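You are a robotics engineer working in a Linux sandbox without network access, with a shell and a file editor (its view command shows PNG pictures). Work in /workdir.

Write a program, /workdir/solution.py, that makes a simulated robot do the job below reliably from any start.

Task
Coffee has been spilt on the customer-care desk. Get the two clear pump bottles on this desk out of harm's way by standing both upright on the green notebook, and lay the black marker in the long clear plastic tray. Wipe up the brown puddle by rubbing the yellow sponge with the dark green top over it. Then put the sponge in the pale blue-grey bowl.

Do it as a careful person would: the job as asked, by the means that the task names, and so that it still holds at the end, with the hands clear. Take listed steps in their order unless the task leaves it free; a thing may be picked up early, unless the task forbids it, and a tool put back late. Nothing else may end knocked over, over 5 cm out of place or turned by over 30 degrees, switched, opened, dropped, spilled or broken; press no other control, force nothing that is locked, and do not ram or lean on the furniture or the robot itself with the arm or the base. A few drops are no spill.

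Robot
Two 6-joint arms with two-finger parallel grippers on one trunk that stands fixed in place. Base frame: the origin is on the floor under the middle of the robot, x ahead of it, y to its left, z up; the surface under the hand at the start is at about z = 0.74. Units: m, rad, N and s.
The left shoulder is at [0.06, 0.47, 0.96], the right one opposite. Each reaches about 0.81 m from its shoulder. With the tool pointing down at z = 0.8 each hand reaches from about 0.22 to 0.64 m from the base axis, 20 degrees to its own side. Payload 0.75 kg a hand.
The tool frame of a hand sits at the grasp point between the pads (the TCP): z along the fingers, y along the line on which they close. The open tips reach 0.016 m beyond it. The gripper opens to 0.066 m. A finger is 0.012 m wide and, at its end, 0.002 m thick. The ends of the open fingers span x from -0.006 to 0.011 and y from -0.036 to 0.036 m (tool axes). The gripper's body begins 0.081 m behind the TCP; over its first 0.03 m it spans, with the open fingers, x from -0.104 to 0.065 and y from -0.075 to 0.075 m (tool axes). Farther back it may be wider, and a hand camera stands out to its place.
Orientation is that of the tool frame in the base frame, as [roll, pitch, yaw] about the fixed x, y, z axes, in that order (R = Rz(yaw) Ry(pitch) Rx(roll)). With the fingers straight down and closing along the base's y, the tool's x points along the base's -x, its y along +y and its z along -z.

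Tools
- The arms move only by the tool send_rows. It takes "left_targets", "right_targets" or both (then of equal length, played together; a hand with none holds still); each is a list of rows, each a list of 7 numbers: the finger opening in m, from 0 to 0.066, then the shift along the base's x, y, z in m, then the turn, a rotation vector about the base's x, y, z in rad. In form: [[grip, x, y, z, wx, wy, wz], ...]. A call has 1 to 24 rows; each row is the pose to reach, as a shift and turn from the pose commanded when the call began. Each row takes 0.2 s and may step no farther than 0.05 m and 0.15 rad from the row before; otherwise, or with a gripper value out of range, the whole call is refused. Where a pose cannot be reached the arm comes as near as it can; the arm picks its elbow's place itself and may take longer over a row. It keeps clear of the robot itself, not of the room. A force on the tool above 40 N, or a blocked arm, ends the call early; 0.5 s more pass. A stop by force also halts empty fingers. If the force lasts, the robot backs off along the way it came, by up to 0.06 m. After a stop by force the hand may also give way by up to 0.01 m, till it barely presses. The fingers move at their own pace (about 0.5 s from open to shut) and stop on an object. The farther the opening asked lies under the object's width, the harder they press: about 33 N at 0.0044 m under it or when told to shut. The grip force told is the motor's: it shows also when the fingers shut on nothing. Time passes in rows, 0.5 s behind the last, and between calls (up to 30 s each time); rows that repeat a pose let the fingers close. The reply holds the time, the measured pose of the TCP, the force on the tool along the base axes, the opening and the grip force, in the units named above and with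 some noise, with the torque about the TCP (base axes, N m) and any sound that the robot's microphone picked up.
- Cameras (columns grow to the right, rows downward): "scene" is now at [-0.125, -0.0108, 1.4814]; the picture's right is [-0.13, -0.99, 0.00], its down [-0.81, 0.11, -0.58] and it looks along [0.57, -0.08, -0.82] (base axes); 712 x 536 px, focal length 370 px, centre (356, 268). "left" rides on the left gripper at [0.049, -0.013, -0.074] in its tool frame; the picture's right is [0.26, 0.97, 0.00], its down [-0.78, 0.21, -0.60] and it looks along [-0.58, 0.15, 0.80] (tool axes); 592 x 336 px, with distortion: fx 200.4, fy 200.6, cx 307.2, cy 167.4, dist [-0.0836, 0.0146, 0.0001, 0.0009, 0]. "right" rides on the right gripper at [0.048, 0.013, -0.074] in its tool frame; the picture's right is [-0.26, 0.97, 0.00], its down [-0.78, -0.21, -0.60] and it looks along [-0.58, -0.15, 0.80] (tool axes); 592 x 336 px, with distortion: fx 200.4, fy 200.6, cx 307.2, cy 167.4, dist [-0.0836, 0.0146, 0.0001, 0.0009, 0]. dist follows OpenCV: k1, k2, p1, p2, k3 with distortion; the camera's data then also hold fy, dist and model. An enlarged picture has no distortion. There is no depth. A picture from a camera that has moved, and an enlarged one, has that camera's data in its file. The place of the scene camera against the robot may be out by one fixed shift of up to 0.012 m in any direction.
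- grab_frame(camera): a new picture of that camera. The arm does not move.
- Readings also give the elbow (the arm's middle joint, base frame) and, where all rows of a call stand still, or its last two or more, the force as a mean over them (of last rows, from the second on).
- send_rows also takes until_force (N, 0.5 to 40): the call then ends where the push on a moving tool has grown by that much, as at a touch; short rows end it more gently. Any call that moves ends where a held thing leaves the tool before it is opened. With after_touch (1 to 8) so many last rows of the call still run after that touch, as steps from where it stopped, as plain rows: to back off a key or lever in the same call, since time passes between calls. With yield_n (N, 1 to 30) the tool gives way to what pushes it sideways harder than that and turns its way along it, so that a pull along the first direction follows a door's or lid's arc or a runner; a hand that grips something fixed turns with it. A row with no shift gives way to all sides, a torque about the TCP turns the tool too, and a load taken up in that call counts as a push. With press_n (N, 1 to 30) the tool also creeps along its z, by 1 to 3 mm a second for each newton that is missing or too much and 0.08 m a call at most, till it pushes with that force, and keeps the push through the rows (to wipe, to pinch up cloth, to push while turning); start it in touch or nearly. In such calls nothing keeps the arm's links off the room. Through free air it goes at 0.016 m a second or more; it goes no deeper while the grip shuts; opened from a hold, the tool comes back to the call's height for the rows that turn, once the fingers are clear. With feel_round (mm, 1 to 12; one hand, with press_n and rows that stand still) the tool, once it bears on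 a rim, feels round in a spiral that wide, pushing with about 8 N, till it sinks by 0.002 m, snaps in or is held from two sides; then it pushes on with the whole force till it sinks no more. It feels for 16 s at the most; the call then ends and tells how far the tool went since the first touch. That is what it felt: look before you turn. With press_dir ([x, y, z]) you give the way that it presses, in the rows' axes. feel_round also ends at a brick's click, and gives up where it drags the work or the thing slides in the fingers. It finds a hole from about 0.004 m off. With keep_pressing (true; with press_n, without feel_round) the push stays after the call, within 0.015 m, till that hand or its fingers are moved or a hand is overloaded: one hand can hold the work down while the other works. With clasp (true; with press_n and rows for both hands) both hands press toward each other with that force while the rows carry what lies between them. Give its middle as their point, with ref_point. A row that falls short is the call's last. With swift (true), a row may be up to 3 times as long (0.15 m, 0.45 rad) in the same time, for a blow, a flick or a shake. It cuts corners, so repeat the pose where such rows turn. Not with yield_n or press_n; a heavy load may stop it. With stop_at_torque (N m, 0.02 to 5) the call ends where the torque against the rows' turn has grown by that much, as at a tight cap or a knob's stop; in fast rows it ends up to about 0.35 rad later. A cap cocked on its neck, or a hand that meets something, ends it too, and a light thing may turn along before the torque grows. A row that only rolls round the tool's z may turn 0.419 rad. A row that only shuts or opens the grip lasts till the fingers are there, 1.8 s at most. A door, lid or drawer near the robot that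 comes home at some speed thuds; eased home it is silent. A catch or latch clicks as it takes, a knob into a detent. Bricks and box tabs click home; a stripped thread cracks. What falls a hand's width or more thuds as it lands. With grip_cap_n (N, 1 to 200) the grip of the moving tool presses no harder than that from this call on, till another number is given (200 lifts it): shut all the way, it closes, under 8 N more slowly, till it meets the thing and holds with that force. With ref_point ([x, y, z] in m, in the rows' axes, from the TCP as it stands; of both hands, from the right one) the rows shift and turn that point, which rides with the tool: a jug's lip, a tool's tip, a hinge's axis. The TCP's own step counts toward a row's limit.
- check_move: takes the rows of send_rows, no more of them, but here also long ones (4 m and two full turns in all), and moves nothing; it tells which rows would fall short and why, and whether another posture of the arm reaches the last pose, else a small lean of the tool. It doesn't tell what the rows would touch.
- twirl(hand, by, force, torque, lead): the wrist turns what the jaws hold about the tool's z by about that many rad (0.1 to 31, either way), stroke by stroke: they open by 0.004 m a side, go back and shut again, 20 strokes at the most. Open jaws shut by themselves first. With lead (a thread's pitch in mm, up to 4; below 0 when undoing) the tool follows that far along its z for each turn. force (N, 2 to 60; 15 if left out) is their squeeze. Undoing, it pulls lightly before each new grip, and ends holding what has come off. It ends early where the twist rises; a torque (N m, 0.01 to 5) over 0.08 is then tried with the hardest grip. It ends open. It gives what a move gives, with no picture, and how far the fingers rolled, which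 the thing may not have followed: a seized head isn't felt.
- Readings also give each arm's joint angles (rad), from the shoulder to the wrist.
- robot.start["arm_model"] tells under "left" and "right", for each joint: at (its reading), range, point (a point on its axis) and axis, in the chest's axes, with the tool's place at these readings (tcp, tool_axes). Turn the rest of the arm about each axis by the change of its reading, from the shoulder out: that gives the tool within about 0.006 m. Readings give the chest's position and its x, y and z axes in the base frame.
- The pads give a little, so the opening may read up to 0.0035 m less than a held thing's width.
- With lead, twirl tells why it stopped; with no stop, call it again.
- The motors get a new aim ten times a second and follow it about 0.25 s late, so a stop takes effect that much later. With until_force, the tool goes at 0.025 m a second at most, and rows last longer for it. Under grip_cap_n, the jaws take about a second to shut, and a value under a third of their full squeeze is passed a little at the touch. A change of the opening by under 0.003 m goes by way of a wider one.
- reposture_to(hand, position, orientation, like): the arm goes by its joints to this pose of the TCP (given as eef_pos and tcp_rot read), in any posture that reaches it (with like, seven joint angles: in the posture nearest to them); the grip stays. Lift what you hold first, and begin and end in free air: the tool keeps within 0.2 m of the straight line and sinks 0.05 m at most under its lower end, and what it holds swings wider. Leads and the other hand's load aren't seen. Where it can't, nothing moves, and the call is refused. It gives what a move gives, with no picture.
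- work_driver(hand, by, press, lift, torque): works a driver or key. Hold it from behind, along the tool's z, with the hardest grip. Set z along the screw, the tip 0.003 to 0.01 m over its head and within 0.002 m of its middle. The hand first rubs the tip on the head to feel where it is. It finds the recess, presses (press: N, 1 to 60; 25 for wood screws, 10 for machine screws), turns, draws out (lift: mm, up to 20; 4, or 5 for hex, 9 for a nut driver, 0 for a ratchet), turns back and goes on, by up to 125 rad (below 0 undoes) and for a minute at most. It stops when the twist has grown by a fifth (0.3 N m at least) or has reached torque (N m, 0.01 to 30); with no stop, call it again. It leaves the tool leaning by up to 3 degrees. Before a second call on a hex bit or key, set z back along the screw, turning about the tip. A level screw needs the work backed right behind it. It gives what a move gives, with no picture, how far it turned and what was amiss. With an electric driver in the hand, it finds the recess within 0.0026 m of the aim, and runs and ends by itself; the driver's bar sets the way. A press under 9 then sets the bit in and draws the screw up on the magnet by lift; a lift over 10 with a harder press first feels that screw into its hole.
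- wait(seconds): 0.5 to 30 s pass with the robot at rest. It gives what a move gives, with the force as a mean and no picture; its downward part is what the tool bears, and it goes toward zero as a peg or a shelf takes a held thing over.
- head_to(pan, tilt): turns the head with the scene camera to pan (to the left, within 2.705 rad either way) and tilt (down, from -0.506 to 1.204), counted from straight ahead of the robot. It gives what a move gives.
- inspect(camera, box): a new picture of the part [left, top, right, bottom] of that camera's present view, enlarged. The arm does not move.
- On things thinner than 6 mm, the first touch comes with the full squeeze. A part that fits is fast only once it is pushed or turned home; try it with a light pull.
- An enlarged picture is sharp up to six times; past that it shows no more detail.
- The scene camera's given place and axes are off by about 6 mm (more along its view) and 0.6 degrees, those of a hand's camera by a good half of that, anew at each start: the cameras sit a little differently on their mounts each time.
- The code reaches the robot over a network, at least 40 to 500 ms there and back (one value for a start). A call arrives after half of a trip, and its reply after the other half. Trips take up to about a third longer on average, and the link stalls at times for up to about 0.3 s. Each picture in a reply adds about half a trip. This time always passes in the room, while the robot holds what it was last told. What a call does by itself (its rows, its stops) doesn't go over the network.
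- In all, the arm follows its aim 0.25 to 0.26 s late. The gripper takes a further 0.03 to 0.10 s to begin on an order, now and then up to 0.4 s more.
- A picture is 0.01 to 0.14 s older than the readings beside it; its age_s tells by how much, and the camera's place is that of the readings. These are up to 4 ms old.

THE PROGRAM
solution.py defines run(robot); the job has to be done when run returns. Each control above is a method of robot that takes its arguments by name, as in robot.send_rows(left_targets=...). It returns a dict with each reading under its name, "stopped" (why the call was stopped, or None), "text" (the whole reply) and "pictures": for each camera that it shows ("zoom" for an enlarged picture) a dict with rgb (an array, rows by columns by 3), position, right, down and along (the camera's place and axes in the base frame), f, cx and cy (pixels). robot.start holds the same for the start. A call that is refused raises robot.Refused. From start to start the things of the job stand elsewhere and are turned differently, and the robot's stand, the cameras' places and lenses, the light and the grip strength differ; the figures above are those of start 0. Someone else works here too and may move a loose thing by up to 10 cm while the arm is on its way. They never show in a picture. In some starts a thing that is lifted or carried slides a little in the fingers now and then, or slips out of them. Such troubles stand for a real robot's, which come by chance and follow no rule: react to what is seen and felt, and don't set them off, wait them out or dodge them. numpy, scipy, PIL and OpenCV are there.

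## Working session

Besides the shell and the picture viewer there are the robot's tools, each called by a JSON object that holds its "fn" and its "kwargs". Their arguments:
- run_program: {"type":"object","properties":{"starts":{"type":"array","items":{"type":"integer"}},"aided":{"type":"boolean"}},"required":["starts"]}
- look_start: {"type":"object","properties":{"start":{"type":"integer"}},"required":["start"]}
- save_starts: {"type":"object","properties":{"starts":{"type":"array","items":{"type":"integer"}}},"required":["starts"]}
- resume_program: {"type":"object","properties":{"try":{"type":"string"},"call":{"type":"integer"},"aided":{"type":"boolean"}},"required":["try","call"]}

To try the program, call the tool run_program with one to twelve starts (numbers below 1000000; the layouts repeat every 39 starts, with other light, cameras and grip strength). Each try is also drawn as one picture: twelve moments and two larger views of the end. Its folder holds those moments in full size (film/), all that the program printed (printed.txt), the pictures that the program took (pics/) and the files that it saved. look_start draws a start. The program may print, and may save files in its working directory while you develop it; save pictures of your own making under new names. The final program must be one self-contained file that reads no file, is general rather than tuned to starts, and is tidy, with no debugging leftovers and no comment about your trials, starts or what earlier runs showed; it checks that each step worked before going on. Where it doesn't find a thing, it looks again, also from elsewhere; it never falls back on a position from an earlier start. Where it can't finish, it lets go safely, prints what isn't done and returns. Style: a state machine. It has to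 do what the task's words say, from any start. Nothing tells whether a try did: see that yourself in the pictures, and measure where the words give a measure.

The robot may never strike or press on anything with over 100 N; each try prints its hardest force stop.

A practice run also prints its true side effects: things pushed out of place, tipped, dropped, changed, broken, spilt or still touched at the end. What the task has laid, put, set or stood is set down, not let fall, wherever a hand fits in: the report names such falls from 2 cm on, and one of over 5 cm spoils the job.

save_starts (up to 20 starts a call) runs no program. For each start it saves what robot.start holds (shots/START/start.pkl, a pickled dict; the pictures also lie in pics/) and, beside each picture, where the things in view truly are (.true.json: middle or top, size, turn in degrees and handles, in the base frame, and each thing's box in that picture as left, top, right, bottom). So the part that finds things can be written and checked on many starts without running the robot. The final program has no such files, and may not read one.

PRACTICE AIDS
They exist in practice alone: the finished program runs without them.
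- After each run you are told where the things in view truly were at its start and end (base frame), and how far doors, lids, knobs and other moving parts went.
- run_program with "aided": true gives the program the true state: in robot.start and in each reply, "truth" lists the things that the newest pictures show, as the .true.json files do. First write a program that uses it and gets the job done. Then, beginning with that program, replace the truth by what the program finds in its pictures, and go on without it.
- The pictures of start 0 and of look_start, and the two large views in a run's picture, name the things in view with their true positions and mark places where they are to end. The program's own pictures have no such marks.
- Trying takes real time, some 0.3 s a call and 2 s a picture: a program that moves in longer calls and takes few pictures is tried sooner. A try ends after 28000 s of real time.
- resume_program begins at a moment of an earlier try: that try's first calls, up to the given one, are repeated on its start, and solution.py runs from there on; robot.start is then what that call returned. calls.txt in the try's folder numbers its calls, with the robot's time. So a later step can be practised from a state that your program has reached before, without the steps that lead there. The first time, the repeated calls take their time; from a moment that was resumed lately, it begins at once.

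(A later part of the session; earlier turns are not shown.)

View /workdir/dev/a.png

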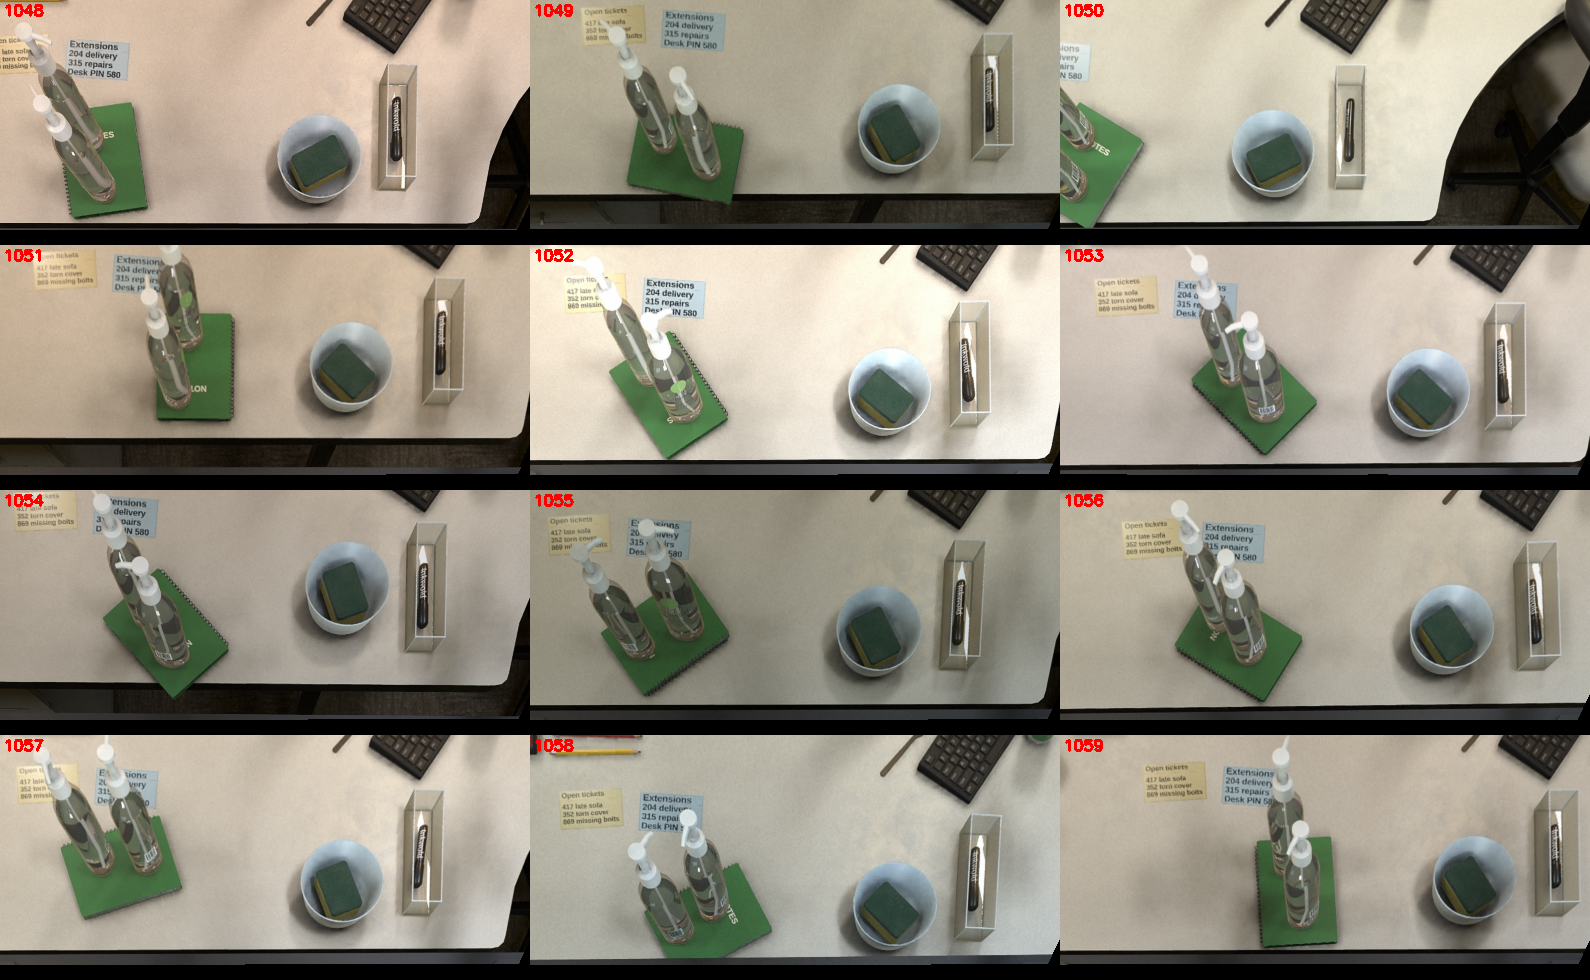

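{"fn": "run_program", "kwargs": {"starts": [1060,1061,1062,1063,1064,1065,1066,1067,1068,1069,1070,1071]}}

```text
start 1060: the program ran to its end; ended at 341 s after 187 calls; force stops 0; side effects: none; picture: runs/062_start1060/film.png
truly, at the start (base frame, m): front sanitizer bottle middle [0.562, 0.02, 0.835], turned 13.0 degrees; notebook middle [0.381, 0.129, 0.746], turned 153.0 degrees; back sanitizer bottle middle [0.654, -0.117, 0.831], turned 39.0 degrees; marker middle [0.53, -0.283, 0.749], turned -180.0 degrees; acrylic pen tray top [0.452, -0.38, 0.743], turned 180.0 degrees; sponge middle [0.37, -0.06, 0.756]; plastic bowl middle [0.373, -0.203, 0.768], turned -84.0 degrees; front sanitizer bottle pump middle [0.56, 0.016, 0.95], slid to -0.0 (shut 0.0, open 0.013); back sanitizer bottle pump middle [0.657, -0.114, 0.942], slid to -0.0 (shut 0.0, open 0.013); mug middle [0.64, 0.68, 0.787], turned 20.0 degrees; acrylic pen tray middle [0.452, -0.38, 0.764], turned 180.0 degrees; marker cap middle [0.529, -0.331, 0.75], turned -180.0 degrees; coaching phone speaker key middle [0.691, 0.781, 0.78], slid to 0.0 (shut 0.0, open 0.002); coaching phone mute key middle [0.709, 0.781, 0.801], slid to 0.0 (shut 0.0, open 0.002); coaching phone hold key middle [0.727, 0.781, 0.823], slid to 0.0 (shut 0.0, open 0.002); coaching phone hash key middle [0.691, 0.815, 0.78], slid to 0.0 (shut 0.0, open 0.002)
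truly, at the end (base frame, m): front sanitizer bottle middle [0.419, 0.169, 0.848], turned 14.0 degrees; notebook middle [0.381, 0.129, 0.746], turned 153.0 degrees; back sanitizer bottle middle [0.322, 0.101, 0.844], turned 74.0 degrees; marker middle [0.458, -0.386, 0.753], turned 90.0 degrees; acrylic pen tray top [0.453, -0.383, 0.743], turned 180.0 degrees; sponge middle [0.374, -0.203, 0.76]; plastic bowl middle [0.374, -0.203, 0.768], turned -84.0 degrees; marker cap middle [0.41, -0.385, 0.754], turned 90.0 degrees; acrylic pen tray middle [0.453, -0.383, 0.764], turned 180.0 degrees; front sanitizer bottle pump middle [0.417, 0.166, 0.963], slid to -0.0 (shut 0.0, open 0.013); back sanitizer bottle pump middle [0.323, 0.105, 0.955], slid to -0.0 (shut 0.0, open 0.013)
truly, parts that move: front sanitizer bottle pump slides from 0 (shut) to 13 (open) mm: -0 at the start, -0 to -0 on the way, -0 at the end; back sanitizer bottle pump slides from 0 (shut) to 13 (open) mm: -0 at the start, -0 to -0 on the way, -0 at the end; coaching phone speaker key slides from 0 (shut) to 2 (open) mm: 0 at the start, 0 to 0 on the way, 0 at the end; coaching phone mute key slides from 0 (shut) to 2 (open) mm: 0 at the start, 0 to 0 on the way, 0 at the end; coaching phone hold key slides from 0 (shut) to 2 (open) mm: 0 at the start, 0 to 0 on the way, 0 at the end; coaching phone hash key slides from 0 (shut) to 2 (open) mm: 0 at the start, 0 to 0 on the way, 0 at the end; control key slides from 0 (shut) to 3 (open) mm: 0 at the start, 0 to 0 on the way, 0 at the end; tick key slides from 0 (shut) to 3 (open) mm: 0 at the start, 0 to 0 on the way, 0 at the end
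The job is done.

start 1061: the program ran to its end; ended at 354 s after 186 calls; force stops 0; side effects: none; picture: runs/062_start1061/film.png
truly, at the start (base frame, m): front sanitizer bottle middle [0.555, -0.08, 0.835], turned -80.0 degrees; notebook middle [0.386, 0.124, 0.746], turned 166.0 degrees; back sanitizer bottle middle [0.611, -0.215, 0.831], turned 179.0 degrees; marker middle [0.48, -0.333, 0.749], turned -180.0 degrees; acrylic pen tray top [0.403, -0.43, 0.743], turned -180.0 degrees; sponge middle [0.294, -0.116, 0.756]; plastic bowl middle [0.34, -0.26, 0.768], turned -180.0 degrees; back sanitizer bottle pump middle [0.607, -0.215, 0.942], slid to -0.0 (shut 0.0, open 0.013); front sanitizer bottle pump middle [0.552, -0.078, 0.95], slid to -0.0 (shut 0.0, open 0.013); mug middle [0.59, 0.63, 0.787], turned 20.0 degrees; marker cap middle [0.479, -0.38, 0.75], turned -180.0 degrees; acrylic pen tray middle [0.403, -0.43, 0.764], turned -180.0 degrees; coaching phone mute key middle [0.658, 0.731, 0.801], slid to 0.0 (shut 0.0, open 0.002); coaching phone speaker key middle [0.641, 0.731, 0.78], slid to 0.0 (shut 0.0, open 0.002); coaching phone hold key middle [0.676, 0.731, 0.823], slid to 0.0 (shut 0.0, open 0.002); control key middle [0.591, -0.434, 0.754], slid to 0.0 (shut 0.0, open 0.003)
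truly, at the end (base frame, m): front sanitizer bottle middle [0.408, 0.172, 0.848], turned -56.0 degrees; notebook middle [0.386, 0.124, 0.746], turned 166.0 degrees; back sanitizer bottle middle [0.364, 0.078, 0.844], turned -143.0 degrees; marker middle [0.415, -0.433, 0.753], turned 93.0 degrees; acrylic pen tray top [0.402, -0.433, 0.743], turned -178.0 degrees; sponge middle [0.339, -0.256, 0.76]; plastic bowl middle [0.339, -0.256, 0.768], turned -179.0 degrees; marker cap middle [0.367, -0.435, 0.754], turned 93.0 degrees; acrylic pen tray middle [0.402, -0.433, 0.764], turned -178.0 degrees; front sanitizer bottle pump middle [0.404, 0.173, 0.963], slid to -0.0 (shut 0.0, open 0.013); mug middle [0.59, 0.63, 0.787], turned 20.0 degrees; control key middle [0.591, -0.434, 0.754], slid to 0.0 (shut 0.0, open 0.003); function key middle [0.611, -0.448, 0.754], slid to 0.0 (shut 0.0, open 0.003); shift key middle [0.61, -0.424, 0.755], slid to 0.0 (shut 0.0, open 0.003); alt key middle [0.63, -0.461, 0.754], slid to 0.0 (shut 0.0, open 0.003); caps key middle [0.616, -0.406, 0.756], slid to 0.0 (shut 0.0, open 0.003)
truly, parts that move: back sanitizer bottle pump slides from 0 (shut) to 13 (open) mm: -0 at the start, -0 to -0 on the way, -0 at the end; front sanitizer bottle pump slides from 0 (shut) to 13 (open) mm: -0 at the start, -0 to -0 on the way, -0 at the end; coaching phone mute key slides from 0 (shut) to 2 (open) mm: 0 at the start, 0 to 0 on the way, 0 at the end; coaching phone speaker key slides from 0 (shut) to 2 (open) mm: 0 at the start, 0 to 0 on the way, 0 at the end; coaching phone hold key slides from 0 (shut) to 2 (open) mm: 0 at the start, 0 to 0 on the way, 0 at the end; control key slides from 0 (shut) to 3 (open) mm: 0 at the start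, 0 to 0 on the way, 0 at the end; caps key slides from 0 (shut) to 3 (open) mm: 0 at the start, 0 to 0 on the way, 0 at the end; tab key slides from 0 (shut) to 3 (open) mm: 0 at the start, 0 to 0 on the way, 0 at the end
The job is done.

start 1062: the program ran to its end; ended at 348 s after 186 calls; force stops 0; side effects: none; picture: runs/062_start1062/film.png
truly, at the start (base frame, m): front sanitizer bottle middle [0.529, -0.003, 0.835], turned 121.0 degrees; notebook middle [0.351, 0.107, 0.746], turned 166.0 degrees; back sanitizer bottle middle [0.672, -0.138, 0.831], turned 155.0 degrees; marker middle [0.48, -0.283, 0.749], turned -180.0 degrees; acrylic pen tray top [0.402, -0.38, 0.743], turned 180.0 degrees; sponge middle [0.325, -0.075, 0.756]; plastic bowl middle [0.34, -0.21, 0.768], turned 180.0 degrees; front sanitizer bottle pump middle [0.533, -0.004, 0.95], slid to -0.0 (shut 0.0, open 0.013); back sanitizer bottle pump middle [0.668, -0.137, 0.942], slid to -0.0 (shut 0.0, open 0.013); acrylic pen tray middle [0.402, -0.38, 0.764], turned 180.0 degrees; marker cap middle [0.479, -0.331, 0.75], turned -180.0 degrees; extension card middle [0.56, 0.21, 0.74], turned -94.0 degrees; control key middle [0.591, -0.384, 0.754], slid to 0.0 (shut 0.0, open 0.003); tick key middle [0.632, -0.32, 0.758], slid to 0.0 (shut 0.0, open 0.003); tab key middle [0.625, -0.339, 0.757], slid to 0.0 (shut 0.0, open 0.003); caps key middle [0.616, -0.356, 0.756], slid to 0.0 (shut 0.0, open 0.003)
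truly, at the end (base frame, m): front sanitizer bottle middle [0.363, 0.148, 0.848], turned 140.0 degrees; notebook middle [0.351, 0.107, 0.746], turned 166.0 degrees; back sanitizer bottle middle [0.306, 0.062, 0.844], turned -168.0 degrees; marker middle [0.403, -0.385, 0.753], turned 91.0 degrees; acrylic pen tray top [0.402, -0.383, 0.743], turned -180.0 degrees; sponge middle [0.341, -0.226, 0.761]; plastic bowl middle [0.339, -0.224, 0.768], turned -177.0 degrees; marker cap middle [0.356, -0.385, 0.754], turned 91.0 degrees; acrylic pen tray middle [0.402, -0.383, 0.764], turned -180.0 degrees; front sanitizer bottle pump middle [0.367, 0.149, 0.963], slid to -0.0 (shut 0.0, open 0.013); mug middle [0.59, 0.68, 0.787], turned 20.0 degrees; control key middle [0.591, -0.384, 0.754], slid to 0.0 (shut 0.0, open 0.003); ticket card middle [0.57, 0.37, 0.74], turned -87.0 degrees; function key middle [0.611, -0.398, 0.754], slid to 0.0 (shut 0.0, open 0.003)
truly, parts that move: front sanitizer bottle pump slides from 0 (shut) to 13 (open) mm: -0 at the start, -0 to -0 on the way, -0 at the end; back sanitizer bottle pump slides from 0 (shut) to 13 (open) mm: -0 at the start, -0 to -0 on the way, -0 at the end; control key slides from 0 (shut) to 3 (open) mm: 0 at the start, 0 to 0 on the way, 0 at the end; tick key slides from 0 (shut) to 3 (open) mm: 0 at the start, 0 to 0 on the way, 0 at the end; tab key slides from 0 (shut) to 3 (open) mm: 0 at the start, 0 to 0 on the way, 0 at the end; caps key slides from 0 (shut) to 3 (open) mm: 0 at the start, 0 to 0 on the way, 0 at the end; function key slides from 0 (shut) to 3 (open) mm: 0 at the start, 0 to 0 on the way, 0 at the end; escape key slides from 0 (shut) to 3 (open) mm: 0 at the start, 0 to 0 on the way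, 0 at the end
The job is done.

start 1063: the program ran to its end; ended at 427 s after 181 calls; force stops 0; side effects: none; picture: runs/062_start1063/film.png
truly, at the start (base frame, m): front sanitizer bottle middle [0.478, 0.015, 0.835], turned -108.0 degrees; notebook middle [0.31, 0.245, 0.746], turned -78.0 degrees; back sanitizer bottle middle [0.483, -0.109, 0.831], turned 86.0 degrees; marker middle [0.43, -0.283, 0.749], turned -180.0 degrees; acrylic pen tray top [0.352, -0.38, 0.743], turned 180.0 degrees; sponge middle [0.271, 0.024, 0.756]; plastic bowl middle [0.288, -0.229, 0.768], turned 12.0 degrees; front sanitizer bottle pump middle [0.476, 0.019, 0.95], slid to -0.0 (shut 0.0, open 0.013); back sanitizer bottle pump middle [0.483, -0.105, 0.942], slid to -0.0 (shut 0.0, open 0.013); extension card middle [0.51, 0.21, 0.74], turned -94.0 degrees; marker cap middle [0.429, -0.33, 0.75], turned -180.0 degrees; acrylic pen tray middle [0.352, -0.38, 0.764], turned 180.0 degrees; tick key middle [0.582, -0.32, 0.758], slid to 0.0 (shut 0.0, open 0.003); ticket card middle [0.52, 0.37, 0.74], turned -87.0 degrees; escape key middle [0.594, -0.302, 0.759], slid to 0.0 (shut 0.0, open 0.003); tab key middle [0.575, -0.339, 0.757], slid to 0.0 (shut 0.0, open 0.003)
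truly, at the end (base frame, m): front sanitizer bottle middle [0.366, 0.261, 0.848], turned -94.0 degrees; notebook middle [0.31, 0.245, 0.746], turned -78.0 degrees; back sanitizer bottle middle [0.28, 0.226, 0.844], turned 118.0 degrees; marker middle [0.36, -0.381, 0.753], turned 89.0 degrees; acrylic pen tray top [0.352, -0.381, 0.743], turned 179.0 degrees; sponge middle [0.289, -0.228, 0.76]; plastic bowl middle [0.289, -0.227, 0.768], turned 12.0 degrees; front sanitizer bottle pump middle [0.363, 0.264, 0.963], slid to -0.0 (shut 0.0, open 0.013); back sanitizer bottle pump middle [0.278, 0.23, 0.955], slid to -0.0 (shut 0.0, open 0.013); acrylic pen tray middle [0.352, -0.381, 0.764], turned 179.0 degrees; marker cap middle [0.313, -0.378, 0.754], turned 89.0 degrees; mug middle [0.54, 0.68, 0.787], turned 20.0 degrees; control key middle [0.541, -0.384, 0.754], slid to 0.0 (shut 0.0, open 0.003); function key middle [0.561, -0.398, 0.754], slid to 0.0 (shut 0.0, open 0.003); ticket card middle [0.52, 0.37, 0.74], turned -87.0 degrees; shift key middle [0.559, -0.374, 0.755], slid to 0.0 (shut 0.0, open 0.003)
truly, parts that move: front sanitizer bottle pump slides from 0 (shut) to 13 (open) mm: -0 at the start, -0 to -0 on the way, -0 at the end; back sanitizer bottle pump slides from 0 (shut) to 13 (open) mm: -0 at the start, -0 to -0 on the way, -0 at the end; tick key slides from 0 (shut) to 3 (open) mm: 0 at the start, 0 to 0 on the way, 0 at the end; escape key slides from 0 (shut) to 3 (open) mm: 0 at the start, 0 to 0 on the way, 0 at the end; tab key slides from 0 (shut) to 3 (open) mm: 0 at the start, 0 to 0 on the way, 0 at the end; control key slides from 0 (shut) to 3 (open) mm: 0 at the start, 0 to 0 on the way, 0 at the end; function key slides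 from 0 (shut) to 3 (open) mm: 0 at the start, 0 to 0 on the way, 0 at the end; shift key slides from 0 (shut) to 3 (open) mm: 0 at the start, 0 to 0 on the way, 0 at the end
The job is done.

start 1064: the program ran to its end; ended at 372 s after 173 calls; force stops 0; side effects: none; picture: runs/062_start1064/film.png
truly, at the start (base frame, m): front sanitizer bottle middle [0.446, -0.038, 0.835], turned -4.0 degrees; notebook middle [0.334, 0.164, 0.746], turned 63.0 degrees; back sanitizer bottle middle [0.581, -0.137, 0.831], turned 45.0 degrees; marker middle [0.43, -0.333, 0.749], turned -180.0 degrees; acrylic pen tray top [0.352, -0.43, 0.743], turned 180.0 degrees; sponge middle [0.265, -0.082, 0.756]; plastic bowl middle [0.275, -0.269, 0.768], turned 99.0 degrees; front sanitizer bottle pump middle [0.443, -0.041, 0.95], slid to -0.0 (shut 0.0, open 0.013); marker cap middle [0.429, -0.38, 0.75], turned -180.0 degrees; acrylic pen tray middle [0.352, -0.43, 0.764], turned 180.0 degrees; back sanitizer bottle pump middle [0.584, -0.134, 0.942], slid to -0.0 (shut 0.0, open 0.013); control key middle [0.541, -0.434, 0.754], slid to 0.0 (shut 0.0, open 0.003); shift key middle [0.559, -0.424, 0.755], slid to 0.0 (shut 0.0, open 0.003); caps key middle [0.566, -0.406, 0.756], slid to 0.0 (shut 0.0, open 0.003); function key middle [0.561, -0.448, 0.754], slid to 0.0 (shut 0.0, open 0.003); tab key middle [0.575, -0.389, 0.757], slid to 0.0 (shut 0.0, open 0.003)
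truly, at the end (base frame, m): front sanitizer bottle middle [0.293, 0.202, 0.848], turned 18.0 degrees; notebook middle [0.334, 0.164, 0.746], turned 63.0 degrees; back sanitizer bottle middle [0.369, 0.139, 0.844], turned 76.0 degrees; marker middle [0.36, -0.432, 0.753], turned 93.0 degrees; acrylic pen tray top [0.352, -0.432, 0.743], turned -179.0 degrees; sponge middle [0.276, -0.272, 0.761]; plastic bowl middle [0.275, -0.271, 0.768], turned 101.0 degrees; acrylic pen tray middle [0.352, -0.432, 0.764], turned -179.0 degrees; marker cap middle [0.312, -0.433, 0.754], turned 93.0 degrees; front sanitizer bottle pump middle [0.291, 0.198, 0.963], slid to -0.0 (shut 0.0, open 0.013); mug middle [0.54, 0.63, 0.787], turned 20.0 degrees; control key middle [0.541, -0.434, 0.754], slid to 0.0 (shut 0.0, open 0.003); back sanitizer bottle pump middle [0.37, 0.144, 0.955], slid to -0.0 (shut 0.0, open 0.013); function key middle [0.561, -0.448, 0.754], slid to 0.0 (shut 0.0, open 0.003); shift key middle [0.559, -0.424, 0.755], slid to 0.0 (shut 0.0, open 0.003); alt key middle [0.58, -0.461, 0.754], slid to 0.0 (shut 0.0, open 0.003)
truly, parts that move: front sanitizer bottle pump slides from 0 (shut) to 13 (open) mm: -0 at the start, -0 to -0 on the way, -0 at the end; back sanitizer bottle pump slides from 0 (shut) to 13 (open) mm: -0 at the start, -0 to -0 on the way, -0 at the end; control key slides from 0 (shut) to 3 (open) mm: 0 at the start, 0 to 0 on the way, 0 at the end; shift key slides from 0 (shut) to 3 (open) mm: 0 at the start, 0 to 0 on the way, 0 at the end; caps key slides from 0 (shut) to 3 (open) mm: 0 at the start, 0 to 0 on the way, 0 at the end; function key slides from 0 (shut) to 3 (open) mm: 0 at the start, 0 to 0 on the way, 0 at the end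; tab key slides from 0 (shut) to 3 (open) mm: 0 at the start, 0 to 0 on the way, 0 at the end; tick key slides from 0 (shut) to 3 (open) mm: 0 at the start, 0 to 0 on the way, 0 at the end
The job is done.

start 1065: the program ran to its end; ended at 379 s after 179 calls; force stops 0; side effects: none; picture: runs/062_start1065/film.png
truly, at the start (base frame, m): front sanitizer bottle middle [0.539, -0.083, 0.835], turned 177.0 degrees; notebook middle [0.348, 0.111, 0.746], turned 83.0 degrees; back sanitizer bottle middle [0.611, -0.159, 0.831], turned -6.0 degrees; marker middle [0.48, -0.283, 0.749], turned -180.0 degrees; acrylic pen tray top [0.402, -0.38, 0.743], turned 180.0 degrees; sponge middle [0.271, -0.042, 0.756]; plastic bowl middle [0.329, -0.226, 0.768], turned -7.0 degrees; front sanitizer bottle pump middle [0.542, -0.08, 0.95], slid to -0.0 (shut 0.0, open 0.013); back sanitizer bottle pump middle [0.615, -0.159, 0.942], slid to -0.0 (shut 0.0, open 0.013); acrylic pen tray middle [0.402, -0.38, 0.764], turned 180.0 degrees; marker cap middle [0.479, -0.331, 0.75], turned -180.0 degrees; extension card middle [0.56, 0.21, 0.74], turned -94.0 degrees; control key middle [0.591, -0.384, 0.754], slid to 0.0 (shut 0.0, open 0.003); tick key middle [0.632, -0.32, 0.758], slid to 0.0 (shut 0.0, open 0.003); caps key middle [0.616, -0.356, 0.756], slid to 0.0 (shut 0.0, open 0.003); tab key middle [0.625, -0.339, 0.757], slid to 0.0 (shut 0.0, open 0.003)
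truly, at the end (base frame, m): front sanitizer bottle middle [0.397, 0.128, 0.848], turned -161.0 degrees; notebook middle [0.348, 0.111, 0.746], turned 83.0 degrees; back sanitizer bottle middle [0.301, 0.127, 0.844], turned 32.0 degrees; marker middle [0.414, -0.386, 0.753], turned 92.0 degrees; acrylic pen tray top [0.402, -0.384, 0.743], turned -179.0 degrees; sponge middle [0.329, -0.227, 0.76]; plastic bowl middle [0.33, -0.227, 0.768], turned -7.0 degrees; marker cap middle [0.366, -0.386, 0.754], turned 92.0 degrees; acrylic pen tray middle [0.402, -0.384, 0.764], turned -179.0 degrees; back sanitizer bottle pump middle [0.305, 0.129, 0.955], slid to -0.0 (shut 0.0, open 0.013); front sanitizer bottle pump middle [0.399, 0.131, 0.963], slid to -0.0 (shut 0.0, open 0.013); mug middle [0.59, 0.68, 0.787], turned 20.0 degrees; control key middle [0.591, -0.384, 0.754], slid to 0.0 (shut 0.0, open 0.003); ticket card middle [0.57, 0.37, 0.74], turned -87.0 degrees; function key middle [0.611, -0.398, 0.754], slid to 0.0 (shut 0.0, open 0.003)
truly, parts that move: front sanitizer bottle pump slides from 0 (shut) to 13 (open) mm: -0 at the start, -0 to -0 on the way, -0 at the end; back sanitizer bottle pump slides from 0 (shut) to 13 (open) mm: -0 at the start, -0 to -0 on the way, -0 at the end; control key slides from 0 (shut) to 3 (open) mm: 0 at the start, 0 to 0 on the way, 0 at the end; tick key slides from 0 (shut) to 3 (open) mm: 0 at the start, 0 to 0 on the way, 0 at the end; caps key slides from 0 (shut) to 3 (open) mm: 0 at the start, 0 to 0 on the way, 0 at the end; tab key slides from 0 (shut) to 3 (open) mm: 0 at the start, 0 to 0 on the way, 0 at the end; shift key slides from 0 (shut) to 3 (open) mm: 0 at the start, 0 to 0 on the way, 0 at the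 end; function key slides from 0 (shut) to 3 (open) mm: 0 at the start, 0 to 0 on the way, 0 at the end
The job is done.

start 1066: the program ran to its end; ended at 359 s after 187 calls; force stops 0; side effects: none; picture: runs/062_start1066/film.png
truly, at the start (base frame, m): front sanitizer bottle middle [0.506, -0.021, 0.835], turned 166.0 degrees; notebook middle [0.303, 0.129, 0.746], turned 171.0 degrees; back sanitizer bottle middle [0.604, -0.128, 0.831], turned 119.0 degrees; marker middle [0.43, -0.333, 0.749], turned -180.0 degrees; acrylic pen tray top [0.352, -0.43, 0.743], turned 180.0 degrees; sponge middle [0.263, -0.084, 0.756]; plastic bowl middle [0.287, -0.267, 0.768], turned -6.0 degrees; front sanitizer bottle pump middle [0.51, -0.019, 0.95], slid to -0.0 (shut 0.0, open 0.013); marker cap middle [0.429, -0.38, 0.75], turned -180.0 degrees; acrylic pen tray middle [0.352, -0.43, 0.764], turned 180.0 degrees; back sanitizer bottle pump middle [0.602, -0.125, 0.942], slid to -0.0 (shut 0.0, open 0.013); control key middle [0.541, -0.434, 0.754], slid to 0.0 (shut 0.0, open 0.003); caps key middle [0.566, -0.406, 0.756], slid to 0.0 (shut 0.0, open 0.003); tab key middle [0.575, -0.389, 0.757], slid to 0.0 (shut 0.0, open 0.003); tick key middle [0.582, -0.37, 0.758], slid to 0.0 (shut 0.0, open 0.003); shift key middle [0.559, -0.424, 0.755], slid to 0.0 (shut 0.0, open 0.003)
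truly, at the end (base frame, m): front sanitizer bottle middle [0.307, 0.18, 0.848], turned -171.0 degrees; notebook middle [0.303, 0.129, 0.746], turned 171.0 degrees; back sanitizer bottle middle [0.305, 0.083, 0.844], turned 153.0 degrees; marker middle [0.357, -0.429, 0.753], turned 94.0 degrees; acrylic pen tray top [0.353, -0.428, 0.743], turned -178.0 degrees; sponge middle [0.284, -0.269, 0.761]; plastic bowl middle [0.283, -0.268, 0.768], turned -8.0 degrees; acrylic pen tray middle [0.353, -0.428, 0.764], turned -178.0 degrees; marker cap middle [0.31, -0.432, 0.754], turned 94.0 degrees; front sanitizer bottle pump middle [0.309, 0.183, 0.963], slid to -0.0 (shut 0.0, open 0.013); mug middle [0.54, 0.63, 0.787], turned 20.0 degrees; control key middle [0.541, -0.434, 0.754], slid to 0.0 (shut 0.0, open 0.003); function key middle [0.561, -0.448, 0.754], slid to 0.0 (shut 0.0, open 0.003); shift key middle [0.559, -0.424, 0.755], slid to 0.0 (shut 0.0, open 0.003); alt key middle [0.58, -0.461, 0.754], slid to 0.0 (shut 0.0, open 0.003); caps key middle [0.566, -0.406, 0.756], slid to 0.0 (shut 0.0, open 0.003)
truly, parts that move: front sanitizer bottle pump slides from 0 (shut) to 13 (open) mm: -0 at the start, -0 to -0 on the way, -0 at the end; back sanitizer bottle pump slides from 0 (shut) to 13 (open) mm: -0 at the start, -0 to -0 on the way, -0 at the end; control key slides from 0 (shut) to 3 (open) mm: 0 at the start, 0 to 0 on the way, 0 at the end; caps key slides from 0 (shut) to 3 (open) mm: 0 at the start, 0 to 0 on the way, 0 at the end; tab key slides from 0 (shut) to 3 (open) mm: 0 at the start, 0 to 0 on the way, 0 at the end; tick key slides from 0 (shut) to 3 (open) mm: 0 at the start, 0 to 0 on the way, 0 at the end; shift key slides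 from 0 (shut) to 3 (open) mm: 0 at the start, 0 to 0 on the way, 0 at the end; escape key slides from 0 (shut) to 3 (open) mm: 0 at the start, 0 to 0 on the way, 0 at the end
The job is done.

start 1067: the program ran to its end; ended at 352 s after 183 calls; force stops 0; side effects: none; picture: runs/062_start1067/film.png
truly, at the start (base frame, m): front sanitizer bottle middle [0.522, 0.119, 0.835], turned -175.0 degrees; notebook middle [0.31, 0.293, 0.746], turned 84.0 degrees; back sanitizer bottle middle [0.625, 0.074, 0.831], turned -32.0 degrees; marker middle [0.48, -0.183, 0.749], turned -180.0 degrees; acrylic pen tray top [0.403, -0.28, 0.743], turned -180.0 degrees; sponge middle [0.258, 0.06, 0.756]; plastic bowl middle [0.336, -0.114, 0.768], turned -79.0 degrees; front sanitizer bottle pump middle [0.525, 0.122, 0.95], slid to -0.0 (shut 0.0, open 0.013); back sanitizer bottle pump middle [0.629, 0.072, 0.942], slid to -0.0 (shut 0.0, open 0.013); extension card middle [0.56, 0.31, 0.74], turned -94.0 degrees; acrylic pen tray middle [0.403, -0.28, 0.764], turned -180.0 degrees; marker cap middle [0.479, -0.23, 0.75], turned -180.0 degrees
truly, at the end (base frame, m): front sanitizer bottle middle [0.374, 0.328, 0.848], turned -167.0 degrees; notebook middle [0.31, 0.293, 0.746], turned 84.0 degrees; back sanitizer bottle middle [0.28, 0.286, 0.844], turned -39.0 degrees; marker middle [0.411, -0.279, 0.753], turned 91.0 degrees; acrylic pen tray top [0.402, -0.28, 0.743], turned 180.0 degrees; sponge middle [0.332, -0.108, 0.761]; plastic bowl middle [0.332, -0.111, 0.768], turned -81.0 degrees; front sanitizer bottle pump middle [0.376, 0.332, 0.963], slid to -0.0 (shut 0.0, open 0.013); back sanitizer bottle pump middle [0.284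, 0.284, 0.955], slid to -0.0 (shut 0.0, open 0.013); marker cap middle [0.364, -0.279, 0.754], turned 90.0 degrees; acrylic pen tray middle [0.402, -0.28, 0.764], turned 180.0 degrees; ticket card middle [0.57, 0.47, 0.74], turned -87.0 degrees
truly, parts that move: front sanitizer bottle pump slides from 0 (shut) to 13 (open) mm: -0 at the start, -0 to 0.8 on the way, -0 at the end; back sanitizer bottle pump slides from 0 (shut) to 13 (open) mm: -0 at the start, -0 to -0 on the way, -0 at the end; escape key slides from 0 (shut) to 3 (open) mm: 0 at the start, 0 to 0 on the way, 0 at the end; tick key slides from 0 (shut) to 3 (open) mm: 0 at the start, 0 to 0 on the way, 0 at the end; one key slides from 0 (shut) to 3 (open) mm: 0 at the start, 0 to 0 on the way, 0 at the end; tab key slides from 0 (shut) to 3 (open) mm: 0 at the start, 0 to 0 on the way, 0 at the end; caps key slides from 0 (shut) to 3 (open) mm: 0 at the start, 0 to 0 on the way, 0 at the end; function one key slides from 0 (shut) to 3 (open) mm: 0 at the start, 0 to 0 on the way, 0 at the end
The job is done.

start 1068: the program ran to its end; ended at 329 s after 143 calls; force stops 0; side effects: sanitizer tipped; sanitizer was dropped, not set down; sponge was laid on the spill, not wiped over it; front sanitizer bottle was let fall 7 cm into its place; picture: runs/062_start1068/film.png
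truly, at the start (base frame, m): front sanitizer bottle middle [0.547, 0.059, 0.835], turned 172.0 degrees; notebook middle [0.331, 0.297, 0.746], turned -51.0 degrees; back sanitizer bottle middle [0.576, -0.034, 0.831], turned 124.0 degrees; marker middle [0.48, -0.233, 0.749], turned -180.0 degrees; acrylic pen tray top [0.402, -0.33, 0.743], turned 180.0 degrees; sponge middle [0.281, 0.074, 0.756]; plastic bowl middle [0.322, -0.164, 0.768], turned 88.0 degrees; front sanitizer bottle pump middle [0.55, 0.061, 0.95], slid to -0.0 (shut 0.0, open 0.013); back sanitizer bottle pump middle [0.573, -0.031, 0.942], slid to -0.0 (shut 0.0, open 0.013); extension card middle [0.56, 0.26, 0.74], turned -94.0 degrees; acrylic pen tray middle [0.402, -0.33, 0.764], turned 180.0 degrees; marker cap middle [0.479, -0.281, 0.75], turned -180.0 degrees
truly, at the end (base frame, m): front sanitizer bottle middle [0.306, 0.3, 0.779], turned 119.0 degrees; notebook middle [0.331, 0.297, 0.746], turned -51.0 degrees; back sanitizer bottle middle [0.576, -0.034, 0.831], turned 124.0 degrees; marker middle [0.48, -0.233, 0.749], turned -180.0 degrees; acrylic pen tray top [0.402, -0.33, 0.743], turned 180.0 degrees; sponge middle [0.281, 0.074, 0.756]; plastic bowl middle [0.322, -0.164, 0.768], turned 88.0 degrees; acrylic pen tray middle [0.402, -0.33, 0.764], turned 180.0 degrees; ticket card middle [0.57, 0.42, 0.74], turned -87.0 degrees; front sanitizer bottle pump middle [0.206, 0.242, 0.783], slid to -0.0 (shut 0.0, open 0.013); marker cap middle [0.479, -0.281, 0.75], turned -180.0 degrees
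truly, parts that move: front sanitizer bottle pump slides from 0 (shut) to 13 (open) mm: -0 at the start, -0 to -0 on the way, -0 at the end; back sanitizer bottle pump slides from 0 (shut) to 13 (open) mm: -0 at the start, -0 to -0 on the way, -0 at the end; escape key slides from 0 (shut) to 3 (open) mm: 0 at the start, 0 to 0 on the way, 0 at the end; tick key slides from 0 (shut) to 3 (open) mm: 0 at the start, 0 to 0 on the way, 0 at the end; one key slides from 0 (shut) to 3 (open) mm: 0 at the start, 0 to 0 on the way, 0 at the end; function one key slides from 0 (shut) to 3 (open) mm: 0 at the start, 0 to 0 on the way, 0 at the end; control key slides from 0 (shut) to 3 (open) mm: 0 at the start, 0 to 0 on the way, 0 at the end; caps key slides from 0 (shut) to 3 (open) mm: 0 at the start, 0 to 0 on the way, 0 at the end
Setback in survey: not to be seen: bottle
Setback in survey: not to be seen: bottle
Setback in survey: not to be seen: bottle
Setback in survey: not to be seen: bottle
Not done: standing both bottles on the notebook; laying the marker in the tray; wiping up the puddle; putting the sponge in the bowl

start 1069: the program ran to its end; ended at 374 s after 185 calls; force stops 0; side effects: none; picture: runs/062_start1069/film.png
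truly, at the start (base frame, m): front sanitizer bottle middle [0.487, -0.079, 0.835], turned -8.0 degrees; notebook middle [0.356, 0.12, 0.746], turned -10.0 degrees; back sanitizer bottle middle [0.662, -0.107, 0.831], turned 33.0 degrees; marker middle [0.43, -0.333, 0.749], turned -180.0 degrees; acrylic pen tray top [0.352, -0.43, 0.743], turned 180.0 degrees; sponge middle [0.261, -0.081, 0.756]; plastic bowl middle [0.274, -0.264, 0.768], turned 83.0 degrees; front sanitizer bottle pump middle [0.484, -0.082, 0.95], slid to -0.0 (shut 0.0, open 0.013); marker cap middle [0.429, -0.38, 0.75], turned -180.0 degrees; acrylic pen tray middle [0.352, -0.43, 0.764], turned 180.0 degrees; extension card middle [0.51, 0.16, 0.74], turned -94.0 degrees; tick key middle [0.582, -0.37, 0.758], slid to 0.0 (shut 0.0, open 0.003); back sanitizer bottle pump middle [0.665, -0.105, 0.942], slid to -0.0 (shut 0.0, open 0.013); escape key middle [0.594, -0.352, 0.759], slid to 0.0 (shut 0.0, open 0.003); tab key middle [0.575, -0.389, 0.757], slid to 0.0 (shut 0.0, open 0.003); caps key middle [0.566, -0.406, 0.756], slid to 0.0 (shut 0.0, open 0.003)
truly, at the end (base frame, m): front sanitizer bottle middle [0.376, 0.164, 0.848], turned 12.0 degrees; notebook middle [0.356, 0.12, 0.746], turned -10.0 degrees; back sanitizer bottle middle [0.332, 0.073, 0.844], turned 68.0 degrees; marker middle [0.356, -0.435, 0.753], turned 95.0 degrees; acrylic pen tray top [0.351, -0.435, 0.743], turned -177.0 degrees; sponge middle [0.276, -0.264, 0.76]; plastic bowl middle [0.277, -0.264, 0.768], turned 84.0 degrees; acrylic pen tray middle [0.351, -0.435, 0.764], turned -177.0 degrees; marker cap middle [0.309, -0.438, 0.754], turned 95.0 degrees; mug middle [0.54, 0.63, 0.787],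 turned 20.0 degrees; front sanitizer bottle pump middle [0.374, 0.161, 0.963], slid to -0.0 (shut 0.0, open 0.013); control key middle [0.541, -0.434, 0.754], slid to 0.0 (shut 0.0, open 0.003); function key middle [0.561, -0.448, 0.754], slid to 0.0 (shut 0.0, open 0.003); shift key middle [0.559, -0.424, 0.755], slid to 0.0 (shut 0.0, open 0.003); alt key middle [0.58, -0.461, 0.754], slid to 0.0 (shut 0.0, open 0.003); caps key middle [0.566, -0.406, 0.756], slid to 0.0 (shut 0.0, open 0.003)
truly, parts that move: front sanitizer bottle pump slides from 0 (shut) to 13 (open) mm: -0 at the start, -0 to -0 on the way, -0 at the end; tick key slides from 0 (shut) to 3 (open) mm: 0 at the start, 0 to 0 on the way, 0 at the end; back sanitizer bottle pump slides from 0 (shut) to 13 (open) mm: -0 at the start, -0 to -0 on the way, -0 at the end; escape key slides from 0 (shut) to 3 (open) mm: 0 at the start, 0 to 0 on the way, 0 at the end; tab key slides from 0 (shut) to 3 (open) mm: 0 at the start, 0 to 0 on the way, 0 at the end; caps key slides from 0 (shut) to 3 (open) mm: 0 at the start, 0 to 0 on the way, 0 at the end; control key slides from 0 (shut) to 3 (open) mm: 0 at the start, 0 to 0 on the way, 0 at the end; function key slides from 0 (shut) to 3 (open) mm: 0 at the start, 0 to 0 on the way, 0 at the end
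The job is done.

start 1070: the program ran to its end; ended at 386 s after 187 calls; force stops 0; side effects: none; picture: runs/062_start1070/film.png
truly, at the start (base frame, m): front sanitizer bottle middle [0.571, -0.044, 0.835], turned 30.0 degrees; notebook middle [0.366, 0.177, 0.746], turned 33.0 degrees; back sanitizer bottle middle [0.606, -0.139, 0.831], turned 76.0 degrees; marker middle [0.53, -0.333, 0.749], turned -180.0 degrees; acrylic pen tray top [0.452, -0.43, 0.743], turned 180.0 degrees; sponge middle [0.333, -0.121, 0.756]; plastic bowl middle [0.39, -0.26, 0.768], turned 180.0 degrees; front sanitizer bottle pump middle [0.57, -0.048, 0.95], slid to -0.0 (shut 0.0, open 0.013); back sanitizer bottle pump middle [0.607, -0.135, 0.942], slid to -0.0 (shut 0.0, open 0.013); acrylic pen tray middle [0.452, -0.43, 0.764], turned 180.0 degrees; extension card middle [0.61, 0.16, 0.74], turned -94.0 degrees; marker cap middle [0.529, -0.381, 0.75], turned -180.0 degrees
truly, at the end (base frame, m): front sanitizer bottle middle [0.362, 0.224, 0.848], turned 36.0 degrees; notebook middle [0.366, 0.177, 0.746], turned 33.0 degrees; back sanitizer bottle middle [0.398, 0.129, 0.844], turned 106.0 degrees; marker middle [0.468, -0.432, 0.753], turned 89.0 degrees; acrylic pen tray top [0.452, -0.43, 0.743], turned 180.0 degrees; sponge middle [0.387, -0.254, 0.761]; plastic bowl middle [0.388, -0.256, 0.768], turned -178.0 degrees; front sanitizer bottle pump middle [0.361, 0.22, 0.963], slid to -0.0 (shut 0.0, open 0.013); marker cap middle [0.42, -0.43, 0.754], turned 89.0 degrees; acrylic pen tray middle [0.452, -0.43, 0.764], turned 180.0 degrees; back sanitizer bottle pump middle [0.397, 0.133, 0.955], slid to -0.0 (shut 0.0, open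 0.013); mug middle [0.64, 0.63, 0.787], turned 20.0 degrees
truly, parts that move: front sanitizer bottle pump slides from 0 (shut) to 13 (open) mm: -0 at the start, -0 to -0 on the way, -0 at the end; back sanitizer bottle pump slides from 0 (shut) to 13 (open) mm: -0 at the start, -0 to -0 on the way, -0 at the end; escape key slides from 0 (shut) to 3 (open) mm: 0 at the start, 0 to 0 on the way, 0 at the end; tick key slides from 0 (shut) to 3 (open) mm: 0 at the start, 0 to 0 on the way, 0 at the end; one key slides from 0 (shut) to 3 (open) mm: 0 at the start, 0 to 0 on the way, 0 at the end; tab key slides from 0 (shut) to 3 (open) mm: 0 at the start, 0 to 0 on the way, 0 at the end; caps key slides from 0 (shut) to 3 (open) mm: 0 at the start, 0 to 0 on the way, 0 at the end; shift key slides from 0 (shut) to 3 (open) mm: 0 at the start, 0 to 0 on the way, 0 at the end
The job is done.

start 1071: the program ran to its end; ended at 433 s after 195 calls; force stops 0; side effects: none; picture: runs/062_start1071/film.png
truly, at the start (base frame, m): front sanitizer bottle middle [0.508, -0.04, 0.835], turned 163.0 degrees; notebook middle [0.326, 0.122, 0.746], turned 63.0 degrees; back sanitizer bottle middle [0.633, -0.119, 0.831], turned 29.0 degrees; marker middle [0.43, -0.333, 0.749], turned -180.0 degrees; acrylic pen tray top [0.352, -0.43, 0.743], turned 180.0 degrees; sponge middle [0.262, -0.07, 0.756]; plastic bowl middle [0.3, -0.248, 0.768], turned -9.0 degrees; front sanitizer bottle pump middle [0.512, -0.038, 0.95], slid to -0.0 (shut 0.0, open 0.013); marker cap middle [0.429, -0.38, 0.75], turned -180.0 degrees; acrylic pen tray middle [0.352, -0.43, 0.764], turned 180.0 degrees; back sanitizer bottle pump middle [0.636, -0.117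, 0.942], slid to -0.0 (shut 0.0, open 0.013); tick key middle [0.582, -0.37, 0.758], slid to 0.0 (shut 0.0, open 0.003); control key middle [0.541, -0.434, 0.754], slid to 0.0 (shut 0.0, open 0.003); tab key middle [0.575, -0.389, 0.757], slid to 0.0 (shut 0.0, open 0.003); extension card middle [0.51, 0.16, 0.74], turned -94.0 degrees; caps key middle [0.566, -0.406, 0.756], slid to 0.0 (shut 0.0, open 0.003)
truly, at the end (base frame, m): front sanitizer bottle middle [0.281, 0.177, 0.848], turned -173.0 degrees; notebook middle [0.326, 0.122, 0.746], turned 63.0 degrees; back sanitizer bottle middle [0.355, 0.121, 0.844], turned 61.0 degrees; marker middle [0.367, -0.44, 0.753], turned 87.0 degrees; acrylic pen tray top [0.353, -0.44, 0.743], turned 176.0 degrees; sponge middle [0.286, -0.236, 0.76]; plastic bowl middle [0.285, -0.236, 0.768], turned -20.0 degrees; acrylic pen tray middle [0.353, -0.44, 0.764], turned 176.0 degrees; marker cap middle [0.32, -0.437, 0.754], turned 87.0 degrees; front sanitizer bottle pump middle [0.284, 0.18, 0.963], slid to -0.0 (shut 0.0, open 0.013); mug middle [0.54, 0.63, 0.787], turned 20.0 degrees; control key middle [0.541, -0.434, 0.754], slid to 0.0 (shut 0.0, open 0.003); function key middle [0.561, -0.448, 0.754], slid to 0.0 (shut 0.0, open 0.003); shift key middle [0.559, -0.424, 0.755], slid to 0.0 (shut 0.0, open 0.003); back sanitizer bottle pump middle [0.356, 0.125, 0.955], slid to -0.0 (shut 0.0, open 0.013); alt key middle [0.58, -0.461, 0.754], slid to 0.0 (shut 0.0, open 0.003)
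truly, parts that move: front sanitizer bottle pump slides from 0 (shut) to 13 (open) mm: -0 at the start, -0 to -0 on the way, -0 at the end; back sanitizer bottle pump slides from 0 (shut) to 13 (open) mm: -0 at the start, -0 to -0 on the way, -0 at the end; tick key slides from 0 (shut) to 3 (open) mm: 0 at the start, 0 to 0 on the way, 0 at the end; control key slides from 0 (shut) to 3 (open) mm: 0 at the start, 0 to 0 on the way, 0 at the end; tab key slides from 0 (shut) to 3 (open) mm: 0 at the start, 0 to 0 on the way, 0 at the end; caps key slides from 0 (shut) to 3 (open) mm: 0 at the start, 0 to 0 on the way, 0 at the end; escape key slides from 0 (shut) to 3 (open) mm: 0 at the start, 0 to 0 on the way, 0 at the end; function key slides from 0 (shut) to 3 (open) mm: 0 at the start, 0 to 0 on the way, 0 at the end
The job is done.
```

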